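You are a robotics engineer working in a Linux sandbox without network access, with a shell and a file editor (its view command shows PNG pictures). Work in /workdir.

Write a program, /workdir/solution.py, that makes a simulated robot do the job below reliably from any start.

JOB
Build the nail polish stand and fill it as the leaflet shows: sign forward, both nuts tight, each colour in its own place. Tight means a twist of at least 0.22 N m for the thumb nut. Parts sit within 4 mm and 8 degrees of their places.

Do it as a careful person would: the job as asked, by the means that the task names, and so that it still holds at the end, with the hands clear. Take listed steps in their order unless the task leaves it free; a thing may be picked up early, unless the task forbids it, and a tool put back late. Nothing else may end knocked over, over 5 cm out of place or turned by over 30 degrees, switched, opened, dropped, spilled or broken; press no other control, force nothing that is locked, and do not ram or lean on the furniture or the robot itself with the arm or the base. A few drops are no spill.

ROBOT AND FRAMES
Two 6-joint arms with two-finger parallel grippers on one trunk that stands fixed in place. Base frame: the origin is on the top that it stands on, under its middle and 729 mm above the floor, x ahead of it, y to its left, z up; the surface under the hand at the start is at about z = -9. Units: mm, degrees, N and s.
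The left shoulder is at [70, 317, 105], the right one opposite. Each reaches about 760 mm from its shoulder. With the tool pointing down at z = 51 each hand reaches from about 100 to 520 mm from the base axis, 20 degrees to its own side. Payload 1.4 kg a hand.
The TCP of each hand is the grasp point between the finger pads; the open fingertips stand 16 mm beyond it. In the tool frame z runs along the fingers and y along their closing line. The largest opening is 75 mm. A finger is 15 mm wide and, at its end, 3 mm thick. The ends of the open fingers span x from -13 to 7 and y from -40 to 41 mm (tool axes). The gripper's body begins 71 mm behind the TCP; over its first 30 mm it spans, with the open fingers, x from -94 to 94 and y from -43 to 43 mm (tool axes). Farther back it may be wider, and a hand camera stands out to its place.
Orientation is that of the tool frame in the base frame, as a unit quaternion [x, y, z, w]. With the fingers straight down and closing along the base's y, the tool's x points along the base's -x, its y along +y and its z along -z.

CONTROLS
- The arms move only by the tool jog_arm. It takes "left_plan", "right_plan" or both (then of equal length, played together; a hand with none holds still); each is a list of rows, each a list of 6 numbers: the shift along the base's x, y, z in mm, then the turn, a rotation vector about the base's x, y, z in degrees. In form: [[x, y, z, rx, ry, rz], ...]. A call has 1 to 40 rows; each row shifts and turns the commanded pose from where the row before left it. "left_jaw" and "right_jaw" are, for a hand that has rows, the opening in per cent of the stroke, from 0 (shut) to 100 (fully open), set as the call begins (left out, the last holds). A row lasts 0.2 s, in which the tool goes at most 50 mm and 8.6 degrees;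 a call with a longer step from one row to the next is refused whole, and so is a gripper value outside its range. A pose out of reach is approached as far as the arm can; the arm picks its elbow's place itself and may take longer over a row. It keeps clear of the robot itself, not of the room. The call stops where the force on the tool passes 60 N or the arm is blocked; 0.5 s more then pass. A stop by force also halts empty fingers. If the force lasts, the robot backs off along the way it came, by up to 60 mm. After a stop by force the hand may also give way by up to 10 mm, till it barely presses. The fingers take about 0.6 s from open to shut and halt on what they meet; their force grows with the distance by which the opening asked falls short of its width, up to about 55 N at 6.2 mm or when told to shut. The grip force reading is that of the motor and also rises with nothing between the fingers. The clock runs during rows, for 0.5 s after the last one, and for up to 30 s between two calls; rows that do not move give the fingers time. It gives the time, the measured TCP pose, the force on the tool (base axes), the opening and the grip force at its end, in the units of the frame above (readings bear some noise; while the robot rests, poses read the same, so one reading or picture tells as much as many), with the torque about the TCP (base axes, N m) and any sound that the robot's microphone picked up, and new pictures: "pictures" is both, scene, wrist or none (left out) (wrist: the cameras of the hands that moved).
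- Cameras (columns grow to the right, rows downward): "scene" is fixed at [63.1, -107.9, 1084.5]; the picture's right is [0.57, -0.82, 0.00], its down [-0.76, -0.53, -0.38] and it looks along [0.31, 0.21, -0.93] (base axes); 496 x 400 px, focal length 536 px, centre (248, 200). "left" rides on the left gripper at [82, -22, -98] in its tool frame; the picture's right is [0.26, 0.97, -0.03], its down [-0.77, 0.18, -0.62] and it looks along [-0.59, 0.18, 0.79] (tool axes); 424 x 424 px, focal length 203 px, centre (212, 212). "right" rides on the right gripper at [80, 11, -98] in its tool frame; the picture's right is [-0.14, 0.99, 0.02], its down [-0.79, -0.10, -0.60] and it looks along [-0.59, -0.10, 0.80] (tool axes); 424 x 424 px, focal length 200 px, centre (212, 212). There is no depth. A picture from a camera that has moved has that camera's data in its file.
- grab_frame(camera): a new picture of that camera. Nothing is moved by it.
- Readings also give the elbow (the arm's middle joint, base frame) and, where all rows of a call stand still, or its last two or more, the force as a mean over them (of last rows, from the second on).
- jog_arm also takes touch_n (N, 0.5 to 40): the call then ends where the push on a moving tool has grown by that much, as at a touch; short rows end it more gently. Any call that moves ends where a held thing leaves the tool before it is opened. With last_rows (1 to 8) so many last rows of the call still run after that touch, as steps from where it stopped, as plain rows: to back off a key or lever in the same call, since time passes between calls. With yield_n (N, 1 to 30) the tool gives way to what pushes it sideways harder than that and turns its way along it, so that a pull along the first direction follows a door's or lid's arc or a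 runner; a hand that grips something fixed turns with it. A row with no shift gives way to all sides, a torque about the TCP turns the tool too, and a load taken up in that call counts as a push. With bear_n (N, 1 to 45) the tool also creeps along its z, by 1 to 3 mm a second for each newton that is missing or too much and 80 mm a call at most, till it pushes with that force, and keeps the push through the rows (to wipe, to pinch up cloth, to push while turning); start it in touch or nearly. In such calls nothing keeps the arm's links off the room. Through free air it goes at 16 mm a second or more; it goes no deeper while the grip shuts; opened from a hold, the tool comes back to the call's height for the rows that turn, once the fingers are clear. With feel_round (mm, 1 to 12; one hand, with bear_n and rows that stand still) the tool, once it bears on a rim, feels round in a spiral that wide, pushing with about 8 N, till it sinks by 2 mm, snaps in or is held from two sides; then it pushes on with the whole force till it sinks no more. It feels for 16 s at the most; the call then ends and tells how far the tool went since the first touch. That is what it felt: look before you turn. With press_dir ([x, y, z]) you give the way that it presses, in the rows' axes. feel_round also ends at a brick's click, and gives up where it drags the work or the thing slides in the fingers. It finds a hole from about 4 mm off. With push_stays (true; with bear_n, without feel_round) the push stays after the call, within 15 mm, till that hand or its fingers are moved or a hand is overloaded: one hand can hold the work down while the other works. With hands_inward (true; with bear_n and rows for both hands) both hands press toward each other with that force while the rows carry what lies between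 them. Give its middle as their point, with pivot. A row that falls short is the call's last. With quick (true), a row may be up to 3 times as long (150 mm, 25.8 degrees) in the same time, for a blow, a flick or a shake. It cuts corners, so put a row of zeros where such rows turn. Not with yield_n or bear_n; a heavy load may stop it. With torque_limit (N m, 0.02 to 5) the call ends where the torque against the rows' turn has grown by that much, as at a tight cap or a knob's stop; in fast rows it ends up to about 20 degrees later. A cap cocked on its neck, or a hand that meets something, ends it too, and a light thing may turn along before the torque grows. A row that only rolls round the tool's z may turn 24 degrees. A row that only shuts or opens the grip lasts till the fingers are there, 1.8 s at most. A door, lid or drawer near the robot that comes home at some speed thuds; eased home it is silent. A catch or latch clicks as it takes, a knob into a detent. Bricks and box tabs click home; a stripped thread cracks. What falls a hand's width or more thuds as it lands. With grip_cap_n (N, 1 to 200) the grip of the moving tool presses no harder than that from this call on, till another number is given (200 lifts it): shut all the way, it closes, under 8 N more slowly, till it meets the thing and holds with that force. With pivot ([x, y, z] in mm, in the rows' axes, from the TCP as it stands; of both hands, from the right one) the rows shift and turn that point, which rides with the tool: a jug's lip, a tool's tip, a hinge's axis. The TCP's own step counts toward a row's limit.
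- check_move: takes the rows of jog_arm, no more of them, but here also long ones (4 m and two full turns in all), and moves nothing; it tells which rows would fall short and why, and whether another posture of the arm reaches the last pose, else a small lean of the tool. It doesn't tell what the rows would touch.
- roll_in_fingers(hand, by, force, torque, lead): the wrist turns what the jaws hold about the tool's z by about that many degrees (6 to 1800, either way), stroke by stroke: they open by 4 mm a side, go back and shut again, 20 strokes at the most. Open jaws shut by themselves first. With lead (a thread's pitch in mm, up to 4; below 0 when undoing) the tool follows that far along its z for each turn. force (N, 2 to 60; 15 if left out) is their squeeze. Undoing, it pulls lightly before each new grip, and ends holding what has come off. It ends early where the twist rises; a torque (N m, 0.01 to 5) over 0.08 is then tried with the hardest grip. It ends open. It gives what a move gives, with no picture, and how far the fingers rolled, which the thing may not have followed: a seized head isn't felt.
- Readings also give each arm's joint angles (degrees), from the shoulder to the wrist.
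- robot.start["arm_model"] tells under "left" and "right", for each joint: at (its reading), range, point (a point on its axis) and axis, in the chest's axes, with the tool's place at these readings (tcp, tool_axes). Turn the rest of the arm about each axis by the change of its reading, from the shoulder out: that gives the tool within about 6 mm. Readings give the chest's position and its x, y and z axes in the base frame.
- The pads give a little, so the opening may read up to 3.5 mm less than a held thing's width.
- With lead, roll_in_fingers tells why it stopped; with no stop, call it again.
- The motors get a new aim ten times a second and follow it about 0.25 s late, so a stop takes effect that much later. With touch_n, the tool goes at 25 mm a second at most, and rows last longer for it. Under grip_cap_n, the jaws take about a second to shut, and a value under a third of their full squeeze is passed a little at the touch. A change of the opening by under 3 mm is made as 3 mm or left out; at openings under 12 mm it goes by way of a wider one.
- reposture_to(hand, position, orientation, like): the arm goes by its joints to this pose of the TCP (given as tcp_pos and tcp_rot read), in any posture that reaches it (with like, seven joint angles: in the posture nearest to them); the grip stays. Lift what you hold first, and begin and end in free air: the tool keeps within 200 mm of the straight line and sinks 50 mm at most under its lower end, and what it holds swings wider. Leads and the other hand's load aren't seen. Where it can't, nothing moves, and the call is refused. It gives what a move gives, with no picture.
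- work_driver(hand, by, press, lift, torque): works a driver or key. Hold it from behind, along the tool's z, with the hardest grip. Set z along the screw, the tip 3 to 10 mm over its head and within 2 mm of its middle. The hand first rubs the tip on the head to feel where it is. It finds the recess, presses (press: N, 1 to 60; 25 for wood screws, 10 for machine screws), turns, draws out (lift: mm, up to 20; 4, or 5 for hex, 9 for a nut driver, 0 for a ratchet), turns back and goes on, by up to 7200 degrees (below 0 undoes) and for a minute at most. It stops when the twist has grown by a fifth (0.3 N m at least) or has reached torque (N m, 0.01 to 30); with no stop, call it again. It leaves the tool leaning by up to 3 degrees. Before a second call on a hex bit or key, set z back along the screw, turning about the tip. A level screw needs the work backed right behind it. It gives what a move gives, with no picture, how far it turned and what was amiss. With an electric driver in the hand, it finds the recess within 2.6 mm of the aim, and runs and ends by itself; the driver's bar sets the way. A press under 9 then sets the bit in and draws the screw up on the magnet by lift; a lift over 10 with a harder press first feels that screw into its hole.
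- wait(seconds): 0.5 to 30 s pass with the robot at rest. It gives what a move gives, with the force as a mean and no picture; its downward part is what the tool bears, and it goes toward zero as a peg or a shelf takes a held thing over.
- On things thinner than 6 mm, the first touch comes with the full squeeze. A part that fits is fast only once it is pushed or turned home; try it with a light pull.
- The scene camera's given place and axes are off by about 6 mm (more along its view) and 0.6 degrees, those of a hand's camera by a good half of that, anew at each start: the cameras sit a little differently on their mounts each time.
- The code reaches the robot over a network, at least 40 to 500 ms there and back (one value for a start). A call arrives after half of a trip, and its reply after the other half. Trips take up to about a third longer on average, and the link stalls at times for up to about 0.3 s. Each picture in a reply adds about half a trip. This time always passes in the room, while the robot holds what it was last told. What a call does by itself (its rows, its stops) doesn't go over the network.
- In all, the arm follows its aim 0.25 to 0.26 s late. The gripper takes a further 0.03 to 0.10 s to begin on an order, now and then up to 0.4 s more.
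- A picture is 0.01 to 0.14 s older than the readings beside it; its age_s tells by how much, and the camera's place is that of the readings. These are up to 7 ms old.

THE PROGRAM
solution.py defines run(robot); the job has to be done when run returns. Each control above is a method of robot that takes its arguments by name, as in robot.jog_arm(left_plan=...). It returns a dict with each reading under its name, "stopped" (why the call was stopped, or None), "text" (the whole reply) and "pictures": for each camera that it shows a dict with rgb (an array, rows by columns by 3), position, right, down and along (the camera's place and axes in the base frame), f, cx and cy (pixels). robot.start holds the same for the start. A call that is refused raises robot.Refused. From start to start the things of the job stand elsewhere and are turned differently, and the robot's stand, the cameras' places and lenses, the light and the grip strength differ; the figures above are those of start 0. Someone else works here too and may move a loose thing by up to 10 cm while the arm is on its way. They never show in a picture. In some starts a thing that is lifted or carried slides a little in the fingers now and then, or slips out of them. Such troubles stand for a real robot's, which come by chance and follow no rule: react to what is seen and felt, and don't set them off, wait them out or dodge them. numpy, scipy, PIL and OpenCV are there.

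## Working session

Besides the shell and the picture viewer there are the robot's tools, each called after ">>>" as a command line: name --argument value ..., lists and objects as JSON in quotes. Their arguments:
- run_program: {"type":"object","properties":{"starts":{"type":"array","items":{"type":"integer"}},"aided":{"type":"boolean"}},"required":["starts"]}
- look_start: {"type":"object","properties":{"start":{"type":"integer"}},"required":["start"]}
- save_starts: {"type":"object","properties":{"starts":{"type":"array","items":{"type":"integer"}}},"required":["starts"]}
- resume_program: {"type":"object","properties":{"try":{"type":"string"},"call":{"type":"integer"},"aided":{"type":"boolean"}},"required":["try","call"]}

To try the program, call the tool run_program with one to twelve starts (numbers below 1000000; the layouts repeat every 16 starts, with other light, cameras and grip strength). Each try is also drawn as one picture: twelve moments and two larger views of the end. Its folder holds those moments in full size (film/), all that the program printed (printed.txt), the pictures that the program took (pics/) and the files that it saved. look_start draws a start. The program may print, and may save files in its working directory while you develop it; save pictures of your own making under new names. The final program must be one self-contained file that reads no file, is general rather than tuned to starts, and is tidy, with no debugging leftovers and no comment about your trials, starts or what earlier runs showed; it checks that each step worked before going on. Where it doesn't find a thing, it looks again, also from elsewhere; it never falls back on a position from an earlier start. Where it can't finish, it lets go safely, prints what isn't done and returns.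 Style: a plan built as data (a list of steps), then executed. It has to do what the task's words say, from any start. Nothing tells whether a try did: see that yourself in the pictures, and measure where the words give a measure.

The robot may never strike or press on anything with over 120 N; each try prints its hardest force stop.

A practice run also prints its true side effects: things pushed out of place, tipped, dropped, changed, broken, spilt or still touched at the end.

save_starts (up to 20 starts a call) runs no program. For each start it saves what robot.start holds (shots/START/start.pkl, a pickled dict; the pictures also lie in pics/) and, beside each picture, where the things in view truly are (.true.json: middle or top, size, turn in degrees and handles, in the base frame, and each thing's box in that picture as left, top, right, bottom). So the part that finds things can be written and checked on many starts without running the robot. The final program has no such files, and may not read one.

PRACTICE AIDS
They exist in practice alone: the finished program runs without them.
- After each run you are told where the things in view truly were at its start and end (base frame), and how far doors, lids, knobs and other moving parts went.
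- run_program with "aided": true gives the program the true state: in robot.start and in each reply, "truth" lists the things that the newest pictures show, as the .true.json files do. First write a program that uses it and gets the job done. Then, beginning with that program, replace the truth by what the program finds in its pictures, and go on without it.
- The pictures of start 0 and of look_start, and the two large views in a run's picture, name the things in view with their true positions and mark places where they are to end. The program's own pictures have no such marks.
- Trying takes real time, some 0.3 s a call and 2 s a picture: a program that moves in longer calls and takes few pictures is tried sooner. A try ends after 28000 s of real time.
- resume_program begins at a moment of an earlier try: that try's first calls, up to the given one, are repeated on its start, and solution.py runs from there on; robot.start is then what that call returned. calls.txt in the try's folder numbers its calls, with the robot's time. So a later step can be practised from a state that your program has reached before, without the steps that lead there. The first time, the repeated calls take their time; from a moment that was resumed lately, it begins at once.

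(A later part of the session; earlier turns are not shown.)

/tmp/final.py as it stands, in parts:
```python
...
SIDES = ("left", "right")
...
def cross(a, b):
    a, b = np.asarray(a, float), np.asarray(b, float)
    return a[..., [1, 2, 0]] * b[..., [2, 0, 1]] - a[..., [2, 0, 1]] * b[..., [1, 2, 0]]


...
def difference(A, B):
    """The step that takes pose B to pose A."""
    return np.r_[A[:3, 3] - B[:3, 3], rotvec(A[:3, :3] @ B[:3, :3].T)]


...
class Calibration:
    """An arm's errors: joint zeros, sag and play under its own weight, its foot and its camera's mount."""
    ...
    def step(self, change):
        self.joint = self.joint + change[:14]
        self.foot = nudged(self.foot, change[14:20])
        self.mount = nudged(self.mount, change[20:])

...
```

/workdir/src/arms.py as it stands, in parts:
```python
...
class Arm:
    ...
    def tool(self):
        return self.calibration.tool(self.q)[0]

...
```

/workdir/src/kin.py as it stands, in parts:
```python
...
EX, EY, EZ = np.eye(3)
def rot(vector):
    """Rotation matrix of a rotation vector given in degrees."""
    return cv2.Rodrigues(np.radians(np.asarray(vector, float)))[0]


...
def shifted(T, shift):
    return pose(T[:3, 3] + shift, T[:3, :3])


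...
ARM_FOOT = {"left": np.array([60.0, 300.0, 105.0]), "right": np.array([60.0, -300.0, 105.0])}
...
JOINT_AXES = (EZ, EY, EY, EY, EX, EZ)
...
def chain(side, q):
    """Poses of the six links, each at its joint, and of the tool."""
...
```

```bash
cd /workdir/dev && cat > m15.py <<'E'
from lib import *
import copy
np.set_printoptions(suppress=True,linewidth=220,precision=2)
def jac(side,q):
    T=chain(side,q)[-1];J=np.array([difference(chain(side,q+.01*e)[-1],T) for e in np.eye(6)]).T/.01
    return J  # mm/deg, deg/deg
def load(r,side):
    D,cal=pickle.load(open('/tmp/bulk/fb_037_%s.pkl'%r,'rb'))
    D=[d for d in D if d['side']==side and d['cnt']>15]
    c=Calibration.__new__(Calibration);c.side=side;c.joint,c.foot,c.mount=cal[side];c.slack=np.zeros(6)
    for d in D:d['J']=jac(side,d['q'])
    return D,c
def fit(D,c,extra,x0,sig):
    def res(x,full=False):
        k=copy.copy(c);k.step(x[:26]);out=[]
        for d in D:
            C=k.tool(d['q'],extra(d,x[26:],k))[0]@k.mount
            e=difference(d['C'],C);u=rot(-EZ*d['q'][0]);out.append(np.r_[u@e[:3],u@e[3:]])
        out=np.array(out)
        return out if full else np.r_[(out*(1,.7,1,5,5,5)).ravel(),x[:26]/Calibration.SIGMA*.3,(x[26:]-x0)/sig*.3]
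    s=optimize.least_squares(res,np.r_[np.zeros(26),x0],max_nfev=6)
    return s.x,res(s.x,True)
if __name__=='__main__':
  for r in ('206','179','191','183'):
    for side in SIDES:
        D,c=load(r,side)
        inc=np.array([difference(d['read'],chain(side,d['raw'])[-1]) for d in D])
        x,R=fit(D,c,lambda d,p,k:np.zeros(6),np.zeros(0),1)
        print(r,side,len(D),c.joint[3:6],'inconsist',np.abs(inc).max(0),'rms',R.std(0))
        if r=='206' and side=='right':
            for d,e in sorted(zip(D,R),key=lambda a:a[0]['q'][2]):print(d['n'],d['q'].round(0),int(d['cnt']),e)
E
python m15.py
```

```text
206 left 51 [-2.97  1.37  1.26] inconsist [0.42 0.51 0.68 0.17 0.15 0.13] rms [0.48 0.75 0.28 0.09 0.09 0.16]
206 right 49 [-6.89  1.1  -0.26] inconsist [0.73 0.57 0.98 0.19 0.16 0.14] rms [1.66 2.23 1.52 0.2  0.23 0.24]
110 [ 53.  48. -60. -31.  17.  23.] 16 [-5.73  5.41  6.87  0.32  0.31 -0.87]
114 [ 35.  56. -58. -25.  38.  52.] 25 [-2.4   1.34 -1.32  0.73  1.1  -0.58]
120 [ 70.  50. -55. -17. -33. -65.] 41 [-0.06 -0.07  0.13  0.08  0.02 -0.08]
122 [ 55.  48. -54. -44.  10. -30.] 59 [ 5.06 -8.83 -2.09  0.03 -0.13 -0.36]
124 [ 33.  47. -50. -13.  39.  89.] 21 [ 3.76  5.31 -5.94  0.39 -0.58  0.61]
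126 [ 62.  51. -50. -41.  18.  45.] 63 [ 0.54 -4.39 -0.09  0.   -0.12 -0.17]
128 [ 56.  49. -46. -57.  24. -42.] 83 [ 1.38 -3.01 -0.98 -0.2  -0.29  0.03]
130 [ 65.  34. -45.  -9. -17. -32.] 62 [-0.02  1.32 -0.41 -0.08  0.14 -0.08]
132 [ 67.  46. -42. -37. -11.  77.] 60 [-1.18 -0.28  0.92 -0.12  0.03 -0.31]
134 [ 65.  28. -41. -22.  -5. -55.] 56 [ 0.2   3.78 -0.7  -0.28 -0.    0.18]
136 [ 62.  42. -40. -29.  -9. -91.] 65 [-1.07  2.44  0.42 -0.21 -0.12  0.21]
138 [ 56.  29. -37. -12.  -1.  17.] 42 [-0.15  3.08  0.63 -0.    0.11  0.06]
140 [ 66.  27. -35. -14. -16. -53.] 78 [ 0.34  1.36 -0.54 -0.08  0.13 -0.16]
142 [ 28.  38. -34. -11.  42.  16.] 53 [ 3.49 -3.64 -0.32 -0.02 -0.03 -0.34]
144 [ 65.  33. -32. -40. -12. -88.] 104 [-0.06  0.48 -1.29 -0.26  0.39 -0.01]
146 [ 60.  36. -30. -52.  11. -89.] 83 [-1.18  2.82  0.62 -0.21 -0.26  0.19]
148 [ 51.  35. -27. -32.  15.  68.] 50 [-1.3   2.19  1.4  -0.07 -0.04  0.14]
150 [ 49.  27. -26. -24.  36.  67.] 62 [-0.97  2.02  1.11 -0.13  0.03  0.06]
152 [ 50.  28. -25. -31.  17. -22.] 50 [-0.66 -0.27  0.9   0.08 -0.25  0.09]
154 [ 33.  19. -20. -22.  36.  22.] 68 [-0.82  1.22  0.88 -0.08 -0.12  0.11]
156 [ 16.  24. -15. -12.  34.  39.] 57 [-1.27  0.35  0.79  0.01 -0.14  0.1 ]
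14 [  4.   2. -10. -22.   0.  -0.] 71 [-0.03  0.85  0.2   0.04 -0.16  0.29]
158 [ 58.  28. -10. -68. -13. -98.] 75 [-0.25 -1.04  0.14 -0.17 -0.24  0.02]
24 [22. -2. -8. -9. -4. 75.] 40 [-0.11  0.8  -0.21  0.22 -0.02  0.2 ]
12 [ 15.  -4.  -7.  -8.  12. -87.] 30 [ 1.12 -1.14  0.68  0.12  0.06 -0.15]
160 [ 67. -14.  -4.  -9.  -6. -31.] 45 [ 1.95  0.09  0.16  0.34  0.34 -0.31]
20 [ 40.  -3.  -3. -15. -34. -60.] 90 [-0.31  0.28 -0.47  0.17  0.16 -0.04]
6 [-35.  -5.  -2. -14.  30.  50.] 96 [ 0.1  -0.79  0.53  0.1  -0.09  0.18]
22 [ 26.  -4.  -2. -27.  12.  20.] 92 [-0.16  1.15  0.15  0.16 -0.11  0.27]
26 [ 45. -11.  -2. -10.  -2.  -5.] 60 [-0.28  0.82  0.34  0.22  0.15 -0.05]
10 [ -9.  -8.   0. -15. -23. -44.] 54 [-1.35 -0.49  1.62  0.16 -0.05 -0.06]
16 [-18. -10.   2.  -9.  39.  77.] 69 [ 0.23 -0.61  0.39 -0.11 -0.04  0.16]
162 [ 10.   5.   2. -15.  32.  11.] 64 [-1.05  0.09  0.24 -0.19 -0.03 -0.14]
8 [-25. -20.   6.  -8. -10. 100.] 26 [ 0.09 -1.11  0.99 -0.21 -0.06 -0.05]
164 [ 1.  7.  6. -5. 44. 74.] 62 [-0.56 -0.08  0.37 -0.13 -0.08  0.12]
18 [ 35. -26.   9.  -9.  -6. -16.] 77 [-0.09  0.49  0.39  0.45  0.12 -0.07]
4 [-19. -30.  12.  -9.   3.  14.] 70 [ 0.34 -0.58  0.1  -0.27 -0.08  0.19]
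166 [ 59.  13.  12. -62.   2.  53.] 61 [-0.29 -0.19 -0.3   0.09  0.03  0.03]
168 [ 17. -11.  17. -25.  26.  26.] 47 [-0.02  0.18  0.    0.06 -0.06  0.19]
170 [ -5.   1.  23. -29.  40.  69.] 52 [-0.24 -0.17 -0.1  -0.1  -0.12  0.14]
172 [ 33.   0.  28. -65.  32.  29.] 39 [ 0.35 -1.22 -0.15  0.02 -0.02 -0.05]
174 [ -5. -11.  33. -43.  43. 101.] 74 [ 0.59  0.13 -0.3  -0.09 -0.01  0.12]
176 [  2. -17.  38. -54.  35.  87.] 73 [ 0.23 -1.   -0.47  0.01 -0.04 -0.12]
178 [-18. -21.  44. -43.  41.  59.] 64 [ 0.27 -0.57 -0.19 -0.2  -0.15  0.14]
180 [-11. -39.  49. -43.  36.  94.] 76 [-0.11 -0.76 -0.38 -0.1  -0.   -0.19]
182 [ 56. -32.  54. -69.  -6. -12.] 37 [-0.45  0.15 -0.29  0.21  0.18 -0.05]
184 [ 20. -34.  60. -60.  24.  85.] 53 [ 0.45 -0.11 -1.44  0.21  0.06  0.13]
186 [  5. -48.  65. -64.  16. -26.] 31 [ 1.74 -0.34 -1.04  0.06  0.07  0.17]
188 [  6. -49.  70. -67.  39.  34.] 33 [ 4.58 -0.67 -1.99  0.05 -0.03 -0.49]
179 left 50 [ 0.41 -0.96 -1.08] inconsist [0.58 0.54 0.63 0.13 0.13 0.16] rms [0.63 0.72 0.43 0.09 0.12 0.13]
179 right 52 [-5.33 -0.86 -3.33] inconsist [0.65 0.49 0.84 0.18 0.16 0.14] rms [1.71 1.45 1.24 0.22 0.14 0.2 ]
191 left 50 [-1.81  0.38  2.72] inconsist [0.49 0.46 0.54 0.11 0.13 0.14] rms [0.3  0.69 0.66 0.07 0.06 0.15]
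191 right 50 [4.69 0.11 0.21] inconsist [0.45 0.51 0.57 0.12 0.12 0.14] rms [1.02 1.34 1.2  0.12 0.08 0.21]
183 left 48 [ 3.99 -1.52 -0.05] inconsist [0.53 0.5  0.58 0.13 0.17 0.13] rms [0.66 0.85 0.64 0.07 0.11 0.15]
183 right 51 [-1.09  0.85  1.04] inconsist [0.54 0.57 0.65 0.15 0.11 0.19] rms [0.32 0.91 0.37 0.08 0.05 0.14]
```

```bash
cd /workdir/dev && cat > m16.py <<'E'
from m15 import *
def damped(J,v,lam,wr):
    W=np.r_[np.ones(3)*57.3/1000,np.ones(3)*wr];A=J*W[:,None]
    return np.linalg.solve(A.T@A+lam**2*np.eye(6),A.T@(W*np.r_[v,0,0,0]))
def lim(dq,L,o):
    n=np.linalg.norm(dq,o);return dq*min(1,L/max(n,1e-9))
H={
'lin':(lambda d,p,k:damped(d['J'],p[:3],1e-4,1),[],[]),
'damp':(lambda d,p,k:damped(d['J'],p[:3],p[3],p[4]),[.03,.3],[.1,1]),
'lim2':(lambda d,p,k:lim(damped(d['J'],p[:3],1e-4,1),p[3],2),[8.],[10]),
'liminf':(lambda d,p,k:lim(damped(d['J'],p[:3],1e-4,1),p[3],np.inf),[6.],[10]),
'three':(lambda d,p,k:np.r_[np.linalg.solve(d['J'][:3,:3],p[:3]),0,0,0],[],[]),
}
for r,side in (('206','right'),('179','right'),('191','right')):
    D,c=load(r,side);D=[d for d in D if d['cnt']>26]
    x,R=fit(D,c,lambda d,p,k:np.zeros(6),np.zeros(0),1);print(r,side,c.joint[3],'none',R.std(0))
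    for n,(f,p0,sg) in H.items():
        k=copy.copy(c);v=np.array([3.3*c.joint[3],0,0]);k.foot=shifted(k.foot,-v)
        x,R=fit(D,k,f,np.r_[v,p0],np.r_[20,20,20,sg]);print('  ',n,R.std(0),x[26:],flush=True)
E
python m16.py
```

```text
206 right -6.891254468960948 none [1.31 1.94 0.71 0.16 0.11 0.19]
   lin [1.31 1.86 0.61 0.1  0.1  0.18] [-18.73   6.65   3.55]
   damp [1.06 1.85 0.73 0.09 0.1  0.19] [-24.52   4.61  -2.9    0.03   2.71]
   lim2 [0.49 1.06 0.47 0.09 0.09 0.19] [-28.07  -1.5    4.65  12.43]
   liminf [0.48 1.05 0.45 0.09 0.09 0.19] [-27.85  -1.44   5.41   9.3 ]
   three [1.26 1.96 0.72 0.16 0.11 0.18] [0.78 0.19 0.59]
179 right -5.331869022573957 none [1.59 1.33 0.99 0.19 0.15 0.16]
   lin [1.56 1.36 0.97 0.17 0.14 0.17] [-5.52  6.07  2.68]
   damp [1.42 1.24 1.11 0.18 0.13 0.14] [-7.93  7.88 -6.25  0.03  0.25]
   lim2 [0.6  0.86 0.54 0.16 0.12 0.16] [-20.72  -2.66   6.3   11.09]
   liminf [0.65 0.89 0.53 0.16 0.12 0.16] [-19.74  -1.64   6.8    7.61]
   three [1.56 1.35 0.94 0.19 0.14 0.16] [0.5  0.65 1.24]
191 right 4.693642358368288 none [1.02 1.34 1.2  0.12 0.08 0.21]
   lin [0.88 1.27 0.87 0.13 0.08 0.21] [19.45  0.95 -3.13]
   damp [0.84 1.26 0.9  0.13 0.08 0.21] [18.65  1.09 -3.01  0.02  2.6 ]
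   lim2 [0.81 1.2  0.9  0.13 0.08 0.2 ] [ 6.83 -0.9   5.53  6.65]
   liminf [0.81 1.2  0.9  0.13 0.08 0.2 ] [ 6.87 -0.98  5.45  5.29]
   three [1.02 1.34 1.19 0.12 0.08 0.2 ] [ 0.09 -0.26  1.  ]
```

```bash
cd /workdir/dev && cat > m17.py <<'E'
from m15 import *
def fj(side,q):
    F=chain(side,q);P=np.array([f[:3,3] for f in F[:6]]);A=np.array([f[:3,:3]@a for f,a in zip(F,JOINT_AXES)])
    return np.vstack([np.radians(cross(A,F[-1][:3,3]-P)).T,A.T])
def model(kind):
    def f(d,p,k):
        v,L,al,be=p[:3],p[3],p[4],p[5];dq=np.zeros(6)
        for _ in range(3):
            dq=np.linalg.solve(fj(k.side,d['q']+al*dq+be*k.joint[:6]),np.r_[v,0,0,0])
            n=np.linalg.norm(dq,2 if kind=='2' else np.inf)+1e-9
            if kind in('2','inf'):dq=dq*min(1,L/n)
            elif kind=='tanh':dq=dq*math.tanh(n/L)*L/n
            elif kind=='clip':dq=np.clip(dq,-L,L)
        return dq
    return f
if __name__=='__main__':
  for a in sys.argv[1:]:
    r,side=a.split('_')
    D,c=load(r,side);D=[d for d in D if d['cnt']>26]
    v=-(fj(side,np.array([0,25,-16,-9,0,0.]))@c.joint[:6])[:3];print(r,side,c.joint[:6],v)
    for kind in ('2','inf','tanh'):
        k=copy.copy(c);k.foot=shifted(k.foot,-v)
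        x,R=fit(D,k,model(kind),np.r_[v,12 if kind=='2' else 9,.5,.5],np.r_[10,10,10,10,2,1]);print('  ',kind,R.std(0),x[26:],(k.foot[:3,3]+x[14:17]-ARM_FOOT[side]),k.joint[:6]+x[:6],flush=True)
E
python m17.py 206_right 191_right 206_left > /tmp/a1 & python m17.py 179_right 183_left 183_right > /tmp/a2; wait; cat /tmp/a1 /tmp/a2
```

```text
206 right [ 0.5  -0.38  0.57 -6.89  1.1  -0.26] [-26.6   -6.32   5.25]
   2 [0.49 1.07 0.45 0.08 0.09 0.19] [-27.99  -1.7    4.8   12.47   0.01  -0.12] [23.89  1.78 -3.6 ] [ 0.42  0.07  0.44 -6.7   1.06 -0.2 ]
   inf [0.49 1.06 0.43 0.08 0.09 0.19] [-27.77  -1.67   5.66   9.3    0.01  -0.13] [23.73  1.63 -4.48] [ 0.43  0.06  0.47 -6.7   1.06 -0.21]
   tanh [0.78 1.2  0.54 0.09 0.09 0.19] [-18.19   0.47   6.3    6.03  -1.17  -1.03] [11.97 -0.41 -3.28] [ 0.34  0.06  0.73 -6.89  1.06 -0.15]
191 right [-0.34  0.32 -0.93  4.69  0.11  0.21] [16.03  1.87 -5.2 ]
   2 [0.8  1.19 0.91 0.12 0.08 0.21] [ 7.34 -0.74  5.1   5.96 -0.54  0.3 ] [ 2.26 -0.32 -8.44] [-0.34  0.07  0.69  3.84  0.2   0.23]
   inf [0.8  1.19 0.91 0.12 0.08 0.21] [ 7.16 -0.85  5.08  4.67 -0.53  0.28] [ 2.46 -0.23 -8.54] [-0.34  0.07  0.68  3.85  0.2   0.23]
   tanh [0.79 1.18 0.96 0.12 0.08 0.21] [11.71 -3.89  6.25 12.1  -0.25  0.47] [-1.64  2.76 -9.73] [-0.35  0.14  0.62  3.9   0.2   0.24]
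206 left [ 0.12  0.1   0.38 -2.97  1.37  1.26] [-11.01  -3.75   4.24]
   2 [0.44 0.74 0.25 0.08 0.09 0.16] [-21.7    0.92  14.45  19.     0.43   0.32] [ 28.53   0.85 -17.16] [ 0.01  0.06  0.54 -2.84  1.39  1.32]
   inf [0.43 0.74 0.25 0.08 0.09 0.16] [-21.7    0.93  14.45  15.44   0.42   0.32] [ 28.53   0.85 -17.15] [ 0.01  0.06  0.54 -2.84  1.39  1.32]
   tanh [0.44 0.74 0.26 0.08 0.09 0.16] [-8.37  0.26  7.99 22.1  -0.13 -0.69] [ 15.13   1.54 -10.89] [ 0.01  0.13  0.4  -2.88  1.39  1.33]
179 right [ 0.93  0.02  0.51 -5.33 -0.86 -3.33] [-20.42  -5.56   6.03]
   2 [0.6  0.86 0.52 0.16 0.11 0.16] [-20.02  -2.78   6.45  10.71  -0.03  -0.32] [13.57  2.05 -7.44] [ 0.65  0.32  0.62 -4.97 -0.72 -3.25]
   inf [0.71 0.87 0.48 0.16 0.12 0.17] [-19.6   -3.69   6.72   8.84  -0.07  -0.42] [13.41  3.07 -7.6 ] [ 0.65  0.39  0.77 -4.98 -0.71 -3.26]
   tanh [0.82 0.95 0.51 0.17 0.11 0.17] [-17.45  -2.18   6.     8.92  -0.58  -0.82] [ 9.95  1.44 -5.43] [ 0.64  0.37  1.08 -5.21 -0.7  -3.26]
183 left [ 0.69  0.48 -0.82  3.99 -1.52 -0.05] [13.42  0.3  -3.39]
   2 [0.37 0.81 0.55 0.06 0.1  0.15] [ 7.37  0.13  1.82  5.07 -1.98 -0.03] [-0.71  1.76 -5.35] [ 0.61  0.43  0.01  3.17 -1.49 -0.01]
   inf [0.33 0.85 0.56 0.06 0.1  0.15] [ 9.93  0.22  0.84  5.75 -1.06  0.15] [-3.28  1.65 -4.56] [ 0.6   0.49 -0.08  3.23 -1.49 -0.  ]
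   tanh [0.34 0.83 0.53 0.06 0.1  0.15] [15.04  1.77 -0.31 28.65 -0.18  0.51] [-8.27  0.18 -3.42] [ 0.6   0.49  0.    3.24 -1.5  -0.  ]
183 right [ 0.12  0.32  0.33 -1.09  0.85  1.04] [-3.42 -2.36  3.81]
   2 [0.32 0.92 0.37 0.08 0.06 0.14] [ 3.85 -0.77  0.11 12.    0.65  1.01] [-10.46   0.66  -1.03] [ 0.07  0.4   0.64 -1.05  0.85  1.04]
   inf [0.32 0.92 0.37 0.08 0.06 0.14] [ 3.54 -4.32  1.72  9.    0.89  2.37] [-10.11   4.17  -2.64] [ 0.07  0.36  0.6  -1.08  0.84  1.05]
   tanh [0.3  0.89 0.38 0.08 0.06 0.14] [-2.88  4.62  1.14  7.48  0.99 -1.36] [-3.84 -4.78 -1.98] [ 0.08  0.34  0.6  -1.09  0.85  1.03]
```

```bash
cd /workdir/dev && cat > m18.py <<'E'
from m17 import *
from m16 import damped if False else None
E
cat > m18.py <<'E'
from m17 import *
def mk(kind):
    def f(d,p,k):
        v,L,lam=p[:3],p[3],p[4]
        W=np.r_[np.ones(3)*57.3/1000,np.ones(3)*p[5]];A=d['J']*W[:,None]
        dq=np.linalg.solve(A.T@A+lam**2*np.eye(6),A.T@(W*np.r_[v,0,0,0]))
        n=np.linalg.norm(dq,2 if kind=='2' else np.inf)+1e-9;d['nn']=n
        return dq*min(1,L/n)
    return f
for a in sys.argv[1:]:
    r,side=a.split('_')
    D,c=load(r,side);D=[d for d in D if d['cnt']>26]
    v=-(fj(side,np.array([0,25,-16,-9,0,0.]))[:,3:]@c.joint[3:6])[:3];print(r,side,c.joint[:6],v)
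    for kind in ('2','inf'):
        k=copy.copy(c);k.foot=shifted(k.foot,-v)
        x,R=fit(D,k,mk(kind),np.r_[v,12 if kind=='2' else 9,.01,.5],np.r_[2,2,2,10,.03,1]);print('  ',kind,R.std(0),x[26:-2],x[-2:].round(4).tolist(),(k.foot[:3,3]+x[14:17]-ARM_FOOT[side]),k.joint[:6]+x[:6],flush=True)
    if a=='191_right':
        for d,e in sorted(zip(D,R),key=lambda a:a[0]['q'][2])[:22]:print(d['n'],d['q'].round(0),int(d['cnt']),round(d['nn'],1),rot(EZ*d['q'][0])@e[:3],e[3:])
E
python m18.py 206_right 191_right 206_left 191_left > /tmp/a1 & python m18.py 179_right 183_left 183_right 179_left > /tmp/a2; wait; cat /tmp/a1 /tmp/a2
```

```text
206 right [ 0.5  -0.38  0.57 -6.89  1.1  -0.26] [-28.9   -3.38   5.29]
   2 [0.58 1.16 0.46 0.09 0.09 0.19] [-26.42  -0.08   4.69  11.48] [0.003, 1.6711] [22.46  0.14 -3.09] [ 0.44 -0.07  0.56 -6.76  1.06 -0.21]
   inf [0.54 1.15 0.44 0.09 0.09 0.19] [-25.77  -0.52   5.69   8.39] [0.0028, 1.2429] [21.81  0.44 -4.27] [ 0.44 -0.05  0.54 -6.74  1.07 -0.23]
191 right [-0.34  0.32 -0.93  4.69  0.11  0.21] [19.69 -0.16 -3.6 ]
   2 [0.77 1.12 0.92 0.13 0.08 0.21] [11.68 -2.46  5.    8.67] [0.0201, 1.0902] [-1.44  1.43 -8.34] [-0.31  0.07  0.8   3.87  0.15  0.23]
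   inf [0.76 1.08 0.93 0.13 0.08 0.21] [11.84 -2.51  4.06  6.07] [0.0226, 1.7627] [-1.52  1.5  -7.59] [-0.31  0.09  0.77  3.9   0.15  0.23]
110 [ 52.  35. -66.  -8.  -7. -58.] 71 6.5 [0.71 0.   1.2 ] [-0.02 -0.07 -0.02]
112 [ 47.  44. -62. -15.  12. -71.] 32 7.8 [ 4.44  0.96 -5.79] [0.51 0.01 0.97]
114 [ 46.  42. -60. -20.  -7. -50.] 87 7.3 [-3.33  1.    1.23] [0.29 0.08 0.25]
116 [ 33.  39. -57. -29.  35. -90.] 75 9.1 [-2.75  0.97  0.35] [0.18 0.33 0.34]
118 [ 67.  52. -56. -28. -10.  13.] 37 3.4 [ 1.01 -0.18  0.08] [ 0.15 -0.19 -0.06]
120 [ 70.  36. -56.  -7. -28. -80.] 69 2.9 [0.77 0.02 0.3 ] [-0.04 -0.1  -0.08]
122 [ 64.  33. -51. -22. -20.  83.] 99 3.6 [-1.69  1.33 -0.11] [ 0.06 -0.09  0.16]
124 [  53.   29.  -51.  -12.   -8. -100.] 81 5.0 [-1.18  1.22 -0.36] [-0.19 -0.02  0.18]
126 [ 51.  28. -49. -11.   5. -38.] 66 5.3 [-0.75  0.95  0.05] [-0.13 -0.06  0.13]
128 [ 55.  32. -46.  -7.   5.  81.] 55 4.6 [ 0.25 -0.92  0.32] [ 0.18 -0.08 -0.08]
130 [ 34.  27. -45.  -7.  16.  62.] 64 6.4 [ 0.91  0.76 -0.  ] [ 0.04 -0.07  0.28]
132 [ 46.  37. -43. -39.   3.  11.] 82 5.2 [ 0.6  -0.79  1.1 ] [ 0.15 -0.09 -0.02]
134 [ 23.  14. -43. -10.  36. -47.] 84 6.2 [-0.03  0.76  0.14] [-0.16 -0.04  0.14]
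136 [ 37.  35. -39. -39.  27.  82.] 107 5.8 [ 0.47 -1.78  0.61] [ 0.05  0.01 -0.13]
138 [ 68.  38. -38.  -6. -29.  48.] 61 1.9 [ 0.53 -0.67 -0.02] [ 0.14  0.01 -0.11]
140 [ 44.  32. -35. -24.  16. -75.] 59 4.8 [-0.76  0.91 -0.49] [-0.04  0.03  0.18]
142 [ 30.  19. -34. -10.  20. -76.] 80 5.2 [-0.51  0.42 -0.45] [-0.07 -0.01  0.19]
144 [ 38.  29. -30. -51.  30.  84.] 115 4.8 [ 0.17 -1.88  0.62] [ 0.02 -0.02 -0.22]
146 [ 45.   8. -30. -12.  11. -59.] 74 3.8 [ 1.   -0.43 -0.05] [-0.01 -0.07 -0.06]
148 [ 31.  20. -27. -17.  20.  95.] 89 4.8 [-0.5   0.91  0.9 ] [-0.06 -0.03  0.19]
150 [ 36.  24. -26. -17.  11. -31.] 36 4.4 [ 0.8  -0.33  0.24] [-0.03 -0.05 -0.16]
152 [ 45.  21. -24. -27.  23.  95.] 65 4.0 [ 0.12 -0.96 -0.53] [ 0.04  0.07 -0.18]
206 left [ 0.12  0.1   0.38 -2.97  1.37  1.26] [-12.44  -3.02   2.28]
   2 [0.43 0.76 0.26 0.08 0.09 0.16] [-10.28  -0.55   3.71  12.  ] [0.009, 0.384] [16.9   2.19 -6.58] [ 0.02  0.11  0.41 -2.89  1.4   1.31]
   inf [0.42 0.76 0.26 0.08 0.09 0.16] [-10.2   -0.74   4.28   9.  ] [0.0076, 0.3469] [16.83  2.39 -7.15] [ 0.02  0.11  0.41 -2.89  1.4   1.31]
191 left [-0.58 -0.37  0.57 -1.81  0.38  2.72] [-7.57  0.98  1.39]
   2 [0.29 0.7  0.66 0.06 0.06 0.15] [-7.78  1.63 -1.9  12.  ] [0.0164, 0.753] [-1.39 -0.21  2.25] [-0.6  -0.33  0.84 -1.92  0.36  2.75]
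   inf [0.27 0.69 0.66 0.06 0.06 0.15] [-7.76  0.17 -1.37  8.52] [0.0134, 0.5332] [-1.37  1.18  1.82] [-0.6  -0.33  0.87 -1.94  0.35  2.75]
179 right [ 0.93  0.02  0.51 -5.33 -0.86 -3.33] [-22.36  -0.06   4.09]
   2 [0.71 0.88 0.61 0.16 0.12 0.16] [-19.13  -2.86   6.44  10.45] [-0.0067, -1.5849] [12.75  2.17 -7.56] [ 0.65  0.27  0.29 -4.93 -0.71 -3.24]
   inf [0.87 0.94 0.71 0.16 0.12 0.16] [-16.27  -1.39   6.08   6.46] [0.0074, 1.0026] [10.11  0.58 -7.53] [ 0.68  0.18  0.34 -4.91 -0.73 -3.27]
183 left [ 0.69  0.48 -0.82  3.99 -1.52 -0.05] [16.74  4.38 -3.07]
   2 [0.34 0.8  0.52 0.07 0.1  0.15] [16.17  1.85 -2.75 12.  ] [0.0217, 2.2073] [-8.88  0.08 -1.02] [ 0.59  0.49  0.01  3.26 -1.48  0.  ]
   inf [0.34 0.8  0.52 0.07 0.1  0.15] [16.06  1.86 -2.6   9.26] [0.0216, 2.1434] [-8.77  0.07 -1.15] [ 0.59  0.48  0.02  3.25 -1.48  0.  ]
183 right [ 0.12  0.32  0.33 -1.09  0.85  1.04] [-4.56 -1.66  0.83]
   2 [0.29 0.92 0.38 0.07 0.05 0.13] [ 0.01  0.55 -1.41 12.  ] [0.0429, 0.0605] [-6.85 -0.62  0.14] [ 0.05  0.29  0.47 -1.08  0.84  1.04]
   inf [0.29 0.92 0.38 0.07 0.05 0.13] [ 0.01  0.54 -1.41  9.  ] [0.0429, 0.0605] [-6.85 -0.62  0.14] [ 0.05  0.29  0.47 -1.08  0.84  1.04]
179 left [ 0.54  0.36 -0.53  0.41 -0.96 -1.08] [ 1.71  1.94 -0.31]
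   2 [0.36 0.71 0.35 0.08 0.08 0.13] [ 2.12  3.18  0.48 12.  ] [-0.0012, 0.8172] [ 8.63 -1.48 -5.03] [ 0.49  0.25 -0.59  0.32 -0.87 -1.08]
   inf [0.36 0.71 0.35 0.08 0.08 0.13] [2.12 3.18 0.48 9.  ] [-0.0012, 0.8174] [ 8.63 -1.48 -5.03] [ 0.49  0.25 -0.59  0.32 -0.87 -1.08]
```

```bash
cd /workdir/dev && sed -i 's/max_nfev=6)/max_nfev=9,loss="soft_l1")/' m15.py && cat > m19.py <<'E'
from m17 import *
def mk(kind):
    def f(d,p,k):
        v,L,lam,al=p[:3],p[3],p[4],p[5];dq=np.zeros(6)
        for _ in range(2):
            W=np.r_[np.ones(3)*57.3/1000,np.ones(3)];A=fj(k.side,d['q']+al*dq)*W[:,None]
            dq=np.linalg.solve(A.T@A+lam**2*np.eye(6),A.T@(W*np.r_[v,0,0,0]))
            n=np.linalg.norm(dq,2 if kind=='2' else np.inf)+1e-9;d['nn']=n
            dq=dq*min(1,L/n)
        return dq
    return f
for a in sys.argv[1:]:
    r,side=a.split('_')
    D,c=load(r,side);D=[d for d in D if d['cnt']>33]
    v=-(fj(side,np.array([0,25,-16,-9,0,0.]))[:,3:]@c.joint[3:6])[:3];print(r,side,c.joint[:6],v)
    x,R=fit(D,c,lambda d,p,k:np.zeros(6),np.zeros(0),1);print('   none',R.std(0))
    for kind in ('2','inf'):
        k=copy.copy(c);k.foot=shifted(k.foot,-v)
        x,R=fit(D,k,mk(kind),np.r_[v,12 if kind=='2' else 9,.01,0],np.r_[4,4,4,10,.03,1]);print('  ',kind,R.std(0),x[26:-2],x[-2:].round(4).tolist(),(k.foot[:3,3]+x[14:17]-ARM_FOOT[side]),k.joint[:6]+x[:6],flush=True)
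    for d,e in sorted(zip(D,R),key=lambda a:-a[0]['nn'])[:7]:print(d['n'],d['q'].round(0),int(d['cnt']),round(d['nn'],1),rot(EZ*d['q'][0])@e[:3],e[3:])
E
python m19.py 206_right 191_right  > /tmp/a1 & python m19.py 179_right 183_left > /tmp/a2; wait; cat /tmp/a1 /tmp/a2
```

```text
206 right [ 0.5  -0.38  0.57 -6.89  1.1  -0.26] [-28.9   -3.38   5.29]
   none [1.18 1.98 0.7  0.16 0.11 0.17]
   2 [0.47 1.15 0.47 0.09 0.09 0.18] [-28.25  -2.43   5.23  12.69] [-0.0037, 0.1486] [24.38  2.36 -3.52] [ 0.44  0.04  0.58 -6.81  1.08 -0.15]
   inf [0.46 1.16 0.47 0.09 0.09 0.18] [-28.23  -2.27   5.22   9.89] [-0.003, 0.1541] [24.46  2.26 -3.65] [ 0.44  0.05  0.58 -6.79  1.08 -0.15]
122 [ 55.  48. -54. -44.  10. -30.] 59 13.8 [ 3.01 -1.14 -1.37] [ 0.18  0.06 -0.48]
142 [ 28.  38. -34. -11.  42.  16.] 53 12.3 [ 0.83 -1.45 -0.42] [ 0.08  0.13 -0.31]
128 [ 56.  49. -46. -57.  24. -42.] 83 11.4 [ 0.46 -0.01 -1.02] [-0.05 -0.07 -0.08]
126 [ 62.  51. -50. -41.  18.  45.] 63 11.1 [ 1.56 -1.13 -0.44] [ 0.11 -0.04 -0.27]
184 [ 20. -34.  60. -60.  24.  85.] 53 9.0 [-0.09 -0.26 -0.25] [ 0.07 -0.03  0.06]
156 [ 16.  24. -15. -12.  34.  39.] 57 8.5 [-0.12  0.31  0.06] [ 0.01 -0.03  0.11]
180 [-11. -39.  49. -43.  36.  94.] 76 7.9 [-0.87 -0.92 -0.14] [ 0.05  0.01 -0.13]
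191 right [-0.34  0.32 -0.93  4.69  0.11  0.21] [19.69 -0.16 -3.6 ]
   none [1.03 1.32 0.53 0.1  0.08 0.16]
   2 [0.5  1.07 0.42 0.1  0.08 0.16] [17.71  1.39 -1.17 12.93] [-0.0052, -0.0986] [-7.93 -2.24 -2.54] [-0.32  0.38  0.57  3.99  0.17  0.21]
   inf [0.7  1.06 0.55 0.12 0.1  0.16] [20.01  0.08 -3.34  9.19] [-0.0046, -0.0948] [-10.9   -0.92  -2.21] [-0.36  0.79 -0.79  4.64  0.14  0.19]
116 [ 33.  39. -57. -29.  35. -90.] 75 13.9 [ 0.92  1.99 -1.87] [0.24 0.45 0.39]
114 [ 46.  42. -60. -20.  -7. -50.] 87 11.9 [-0.5   1.57  0.01] [0.38 0.18 0.28]
110 [ 52.  35. -66.  -8.  -7. -58.] 71 10.9 [3.27 0.03 0.01] [0.07 0.06 0.01]
166 [ 63. -38.  12. -14. -24. -59.] 71 10.3 [ 1.69 -0.14 -0.64] [-0.07  0.01 -0.19]
184 [-52. -47.  59. -44.  35. -77.] 57 8.1 [-1.11  0.5   0.16] [ 0.09 -0.25  0.13]
136 [ 37.  35. -39. -39.  27.  82.] 107 7.7 [ 1.26 -1.75  1.02] [ 0.06  0.09 -0.1 ]
130 [ 34.  27. -45.  -7.  16.  62.] 64 7.2 [1.36 1.09 0.22] [0.02 0.05 0.3 ]
179 right [ 0.93  0.02  0.51 -5.33 -0.86 -3.33] [-22.36  -0.06   4.09]
   none [1.72 1.29 1.03 0.19 0.13 0.16]
   2 [0.78 0.93 0.79 0.17 0.11 0.17] [-22.09   0.23   3.72  12.46] [0.0085, -0.0097] [15.46 -1.3  -3.3 ] [ 0.71  0.18  0.64 -5.26 -0.73 -3.31]
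   inf [0.8  0.86 0.93 0.16 0.12 0.17] [-21.36  -0.55   2.67  10.11] [-0.0046, 0.3275] [15.31  0.15 -4.71] [ 0.58  0.17  0.22 -4.8  -0.79 -3.23]
124 [ 30.  54. -52. -29.  33. -68.] 73 15.4 [-1.67  2.01 -2.51] [0.21 0.23 0.36]
112 [ 47.  44. -63. -15.  11. -72.] 82 14.9 [ 3.07  0.11 -2.88] [0.59 0.44 0.25]
116 [ 33.  40. -58. -29.  34. -90.] 66 14.8 [ 0.4   0.86 -4.63] [0.41 0.11 0.42]
170 [ 34. -48.  23. -14.   3. -14.] 79 12.0 [ 1.4  -0.73  1.2 ] [ 0.39 -0.02  0.38]
132 [ 37.  43. -44. -38.  41.  -2.] 81 10.6 [ 1.52  0.63 -1.  ] [ 0.1  -0.12  0.3 ]
122 [ 46.  45. -53. -11.  -9. -42.] 67 10.3 [ 2.51  1.57 -1.18] [0.24 0.12 0.22]
136 [ 32.  35. -39. -18.  43. -75.] 117 9.3 [-0.02  0.39 -1.07] [-0.12 -0.07  0.13]
183 left [ 0.69  0.48 -0.82  3.99 -1.52 -0.05] [16.74  4.38 -3.07]
   none [0.67 0.83 0.63 0.06 0.11 0.15]
   2 [0.51 0.84 0.49 0.08 0.11 0.15] [17.12  4.25 -2.68 12.16] [0.0201, -0.1068] [-9.67 -2.48 -2.85] [ 0.64  0.71 -0.83  3.81 -1.49 -0.06]
   inf [0.55 0.84 0.51 0.08 0.11 0.15] [17.1   4.27 -2.71  9.18] [0.0206, -0.093] [-9.71 -2.49 -2.91] [ 0.64  0.73 -0.86  3.84 -1.48 -0.07]
42 [  5.  38. -53.  -9. -37.  70.] 80 10.1 [ 1.8  -0.74 -0.84] [ 0.05  0.52 -0.2 ]
50 [-22.  39. -44.  -7.  -6. -48.] 48 7.1 [0.6  0.82 1.03] [-0.1   0.01  0.22]
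60 [ -7.  28. -36.  -8. -44.  15.] 62 6.6 [0.53 0.13 0.46] [-0.04  0.14 -0.1 ]
36 [  2.  21. -56. -10. -20.  97.] 76 6.3 [ 1.94 -0.53  0.77] [ 0.09  0.15 -0.09]
102 [-51. -41.  54. -48.  29.  54.] 35 6.2 [ 0.25  0.77 -0.77] [ 0.07 -0.11  0.11]
40 [-51.  52. -56. -36. -33.  74.] 54 5.9 [-2.84 -1.22  0.43] [-0.05 -0.03 -0.31]
86 [-15. -41.  11. -15.  -4. -45.] 111 5.5 [0.12 0.68 0.63] [ 0.19 -0.18 -0.04]
```

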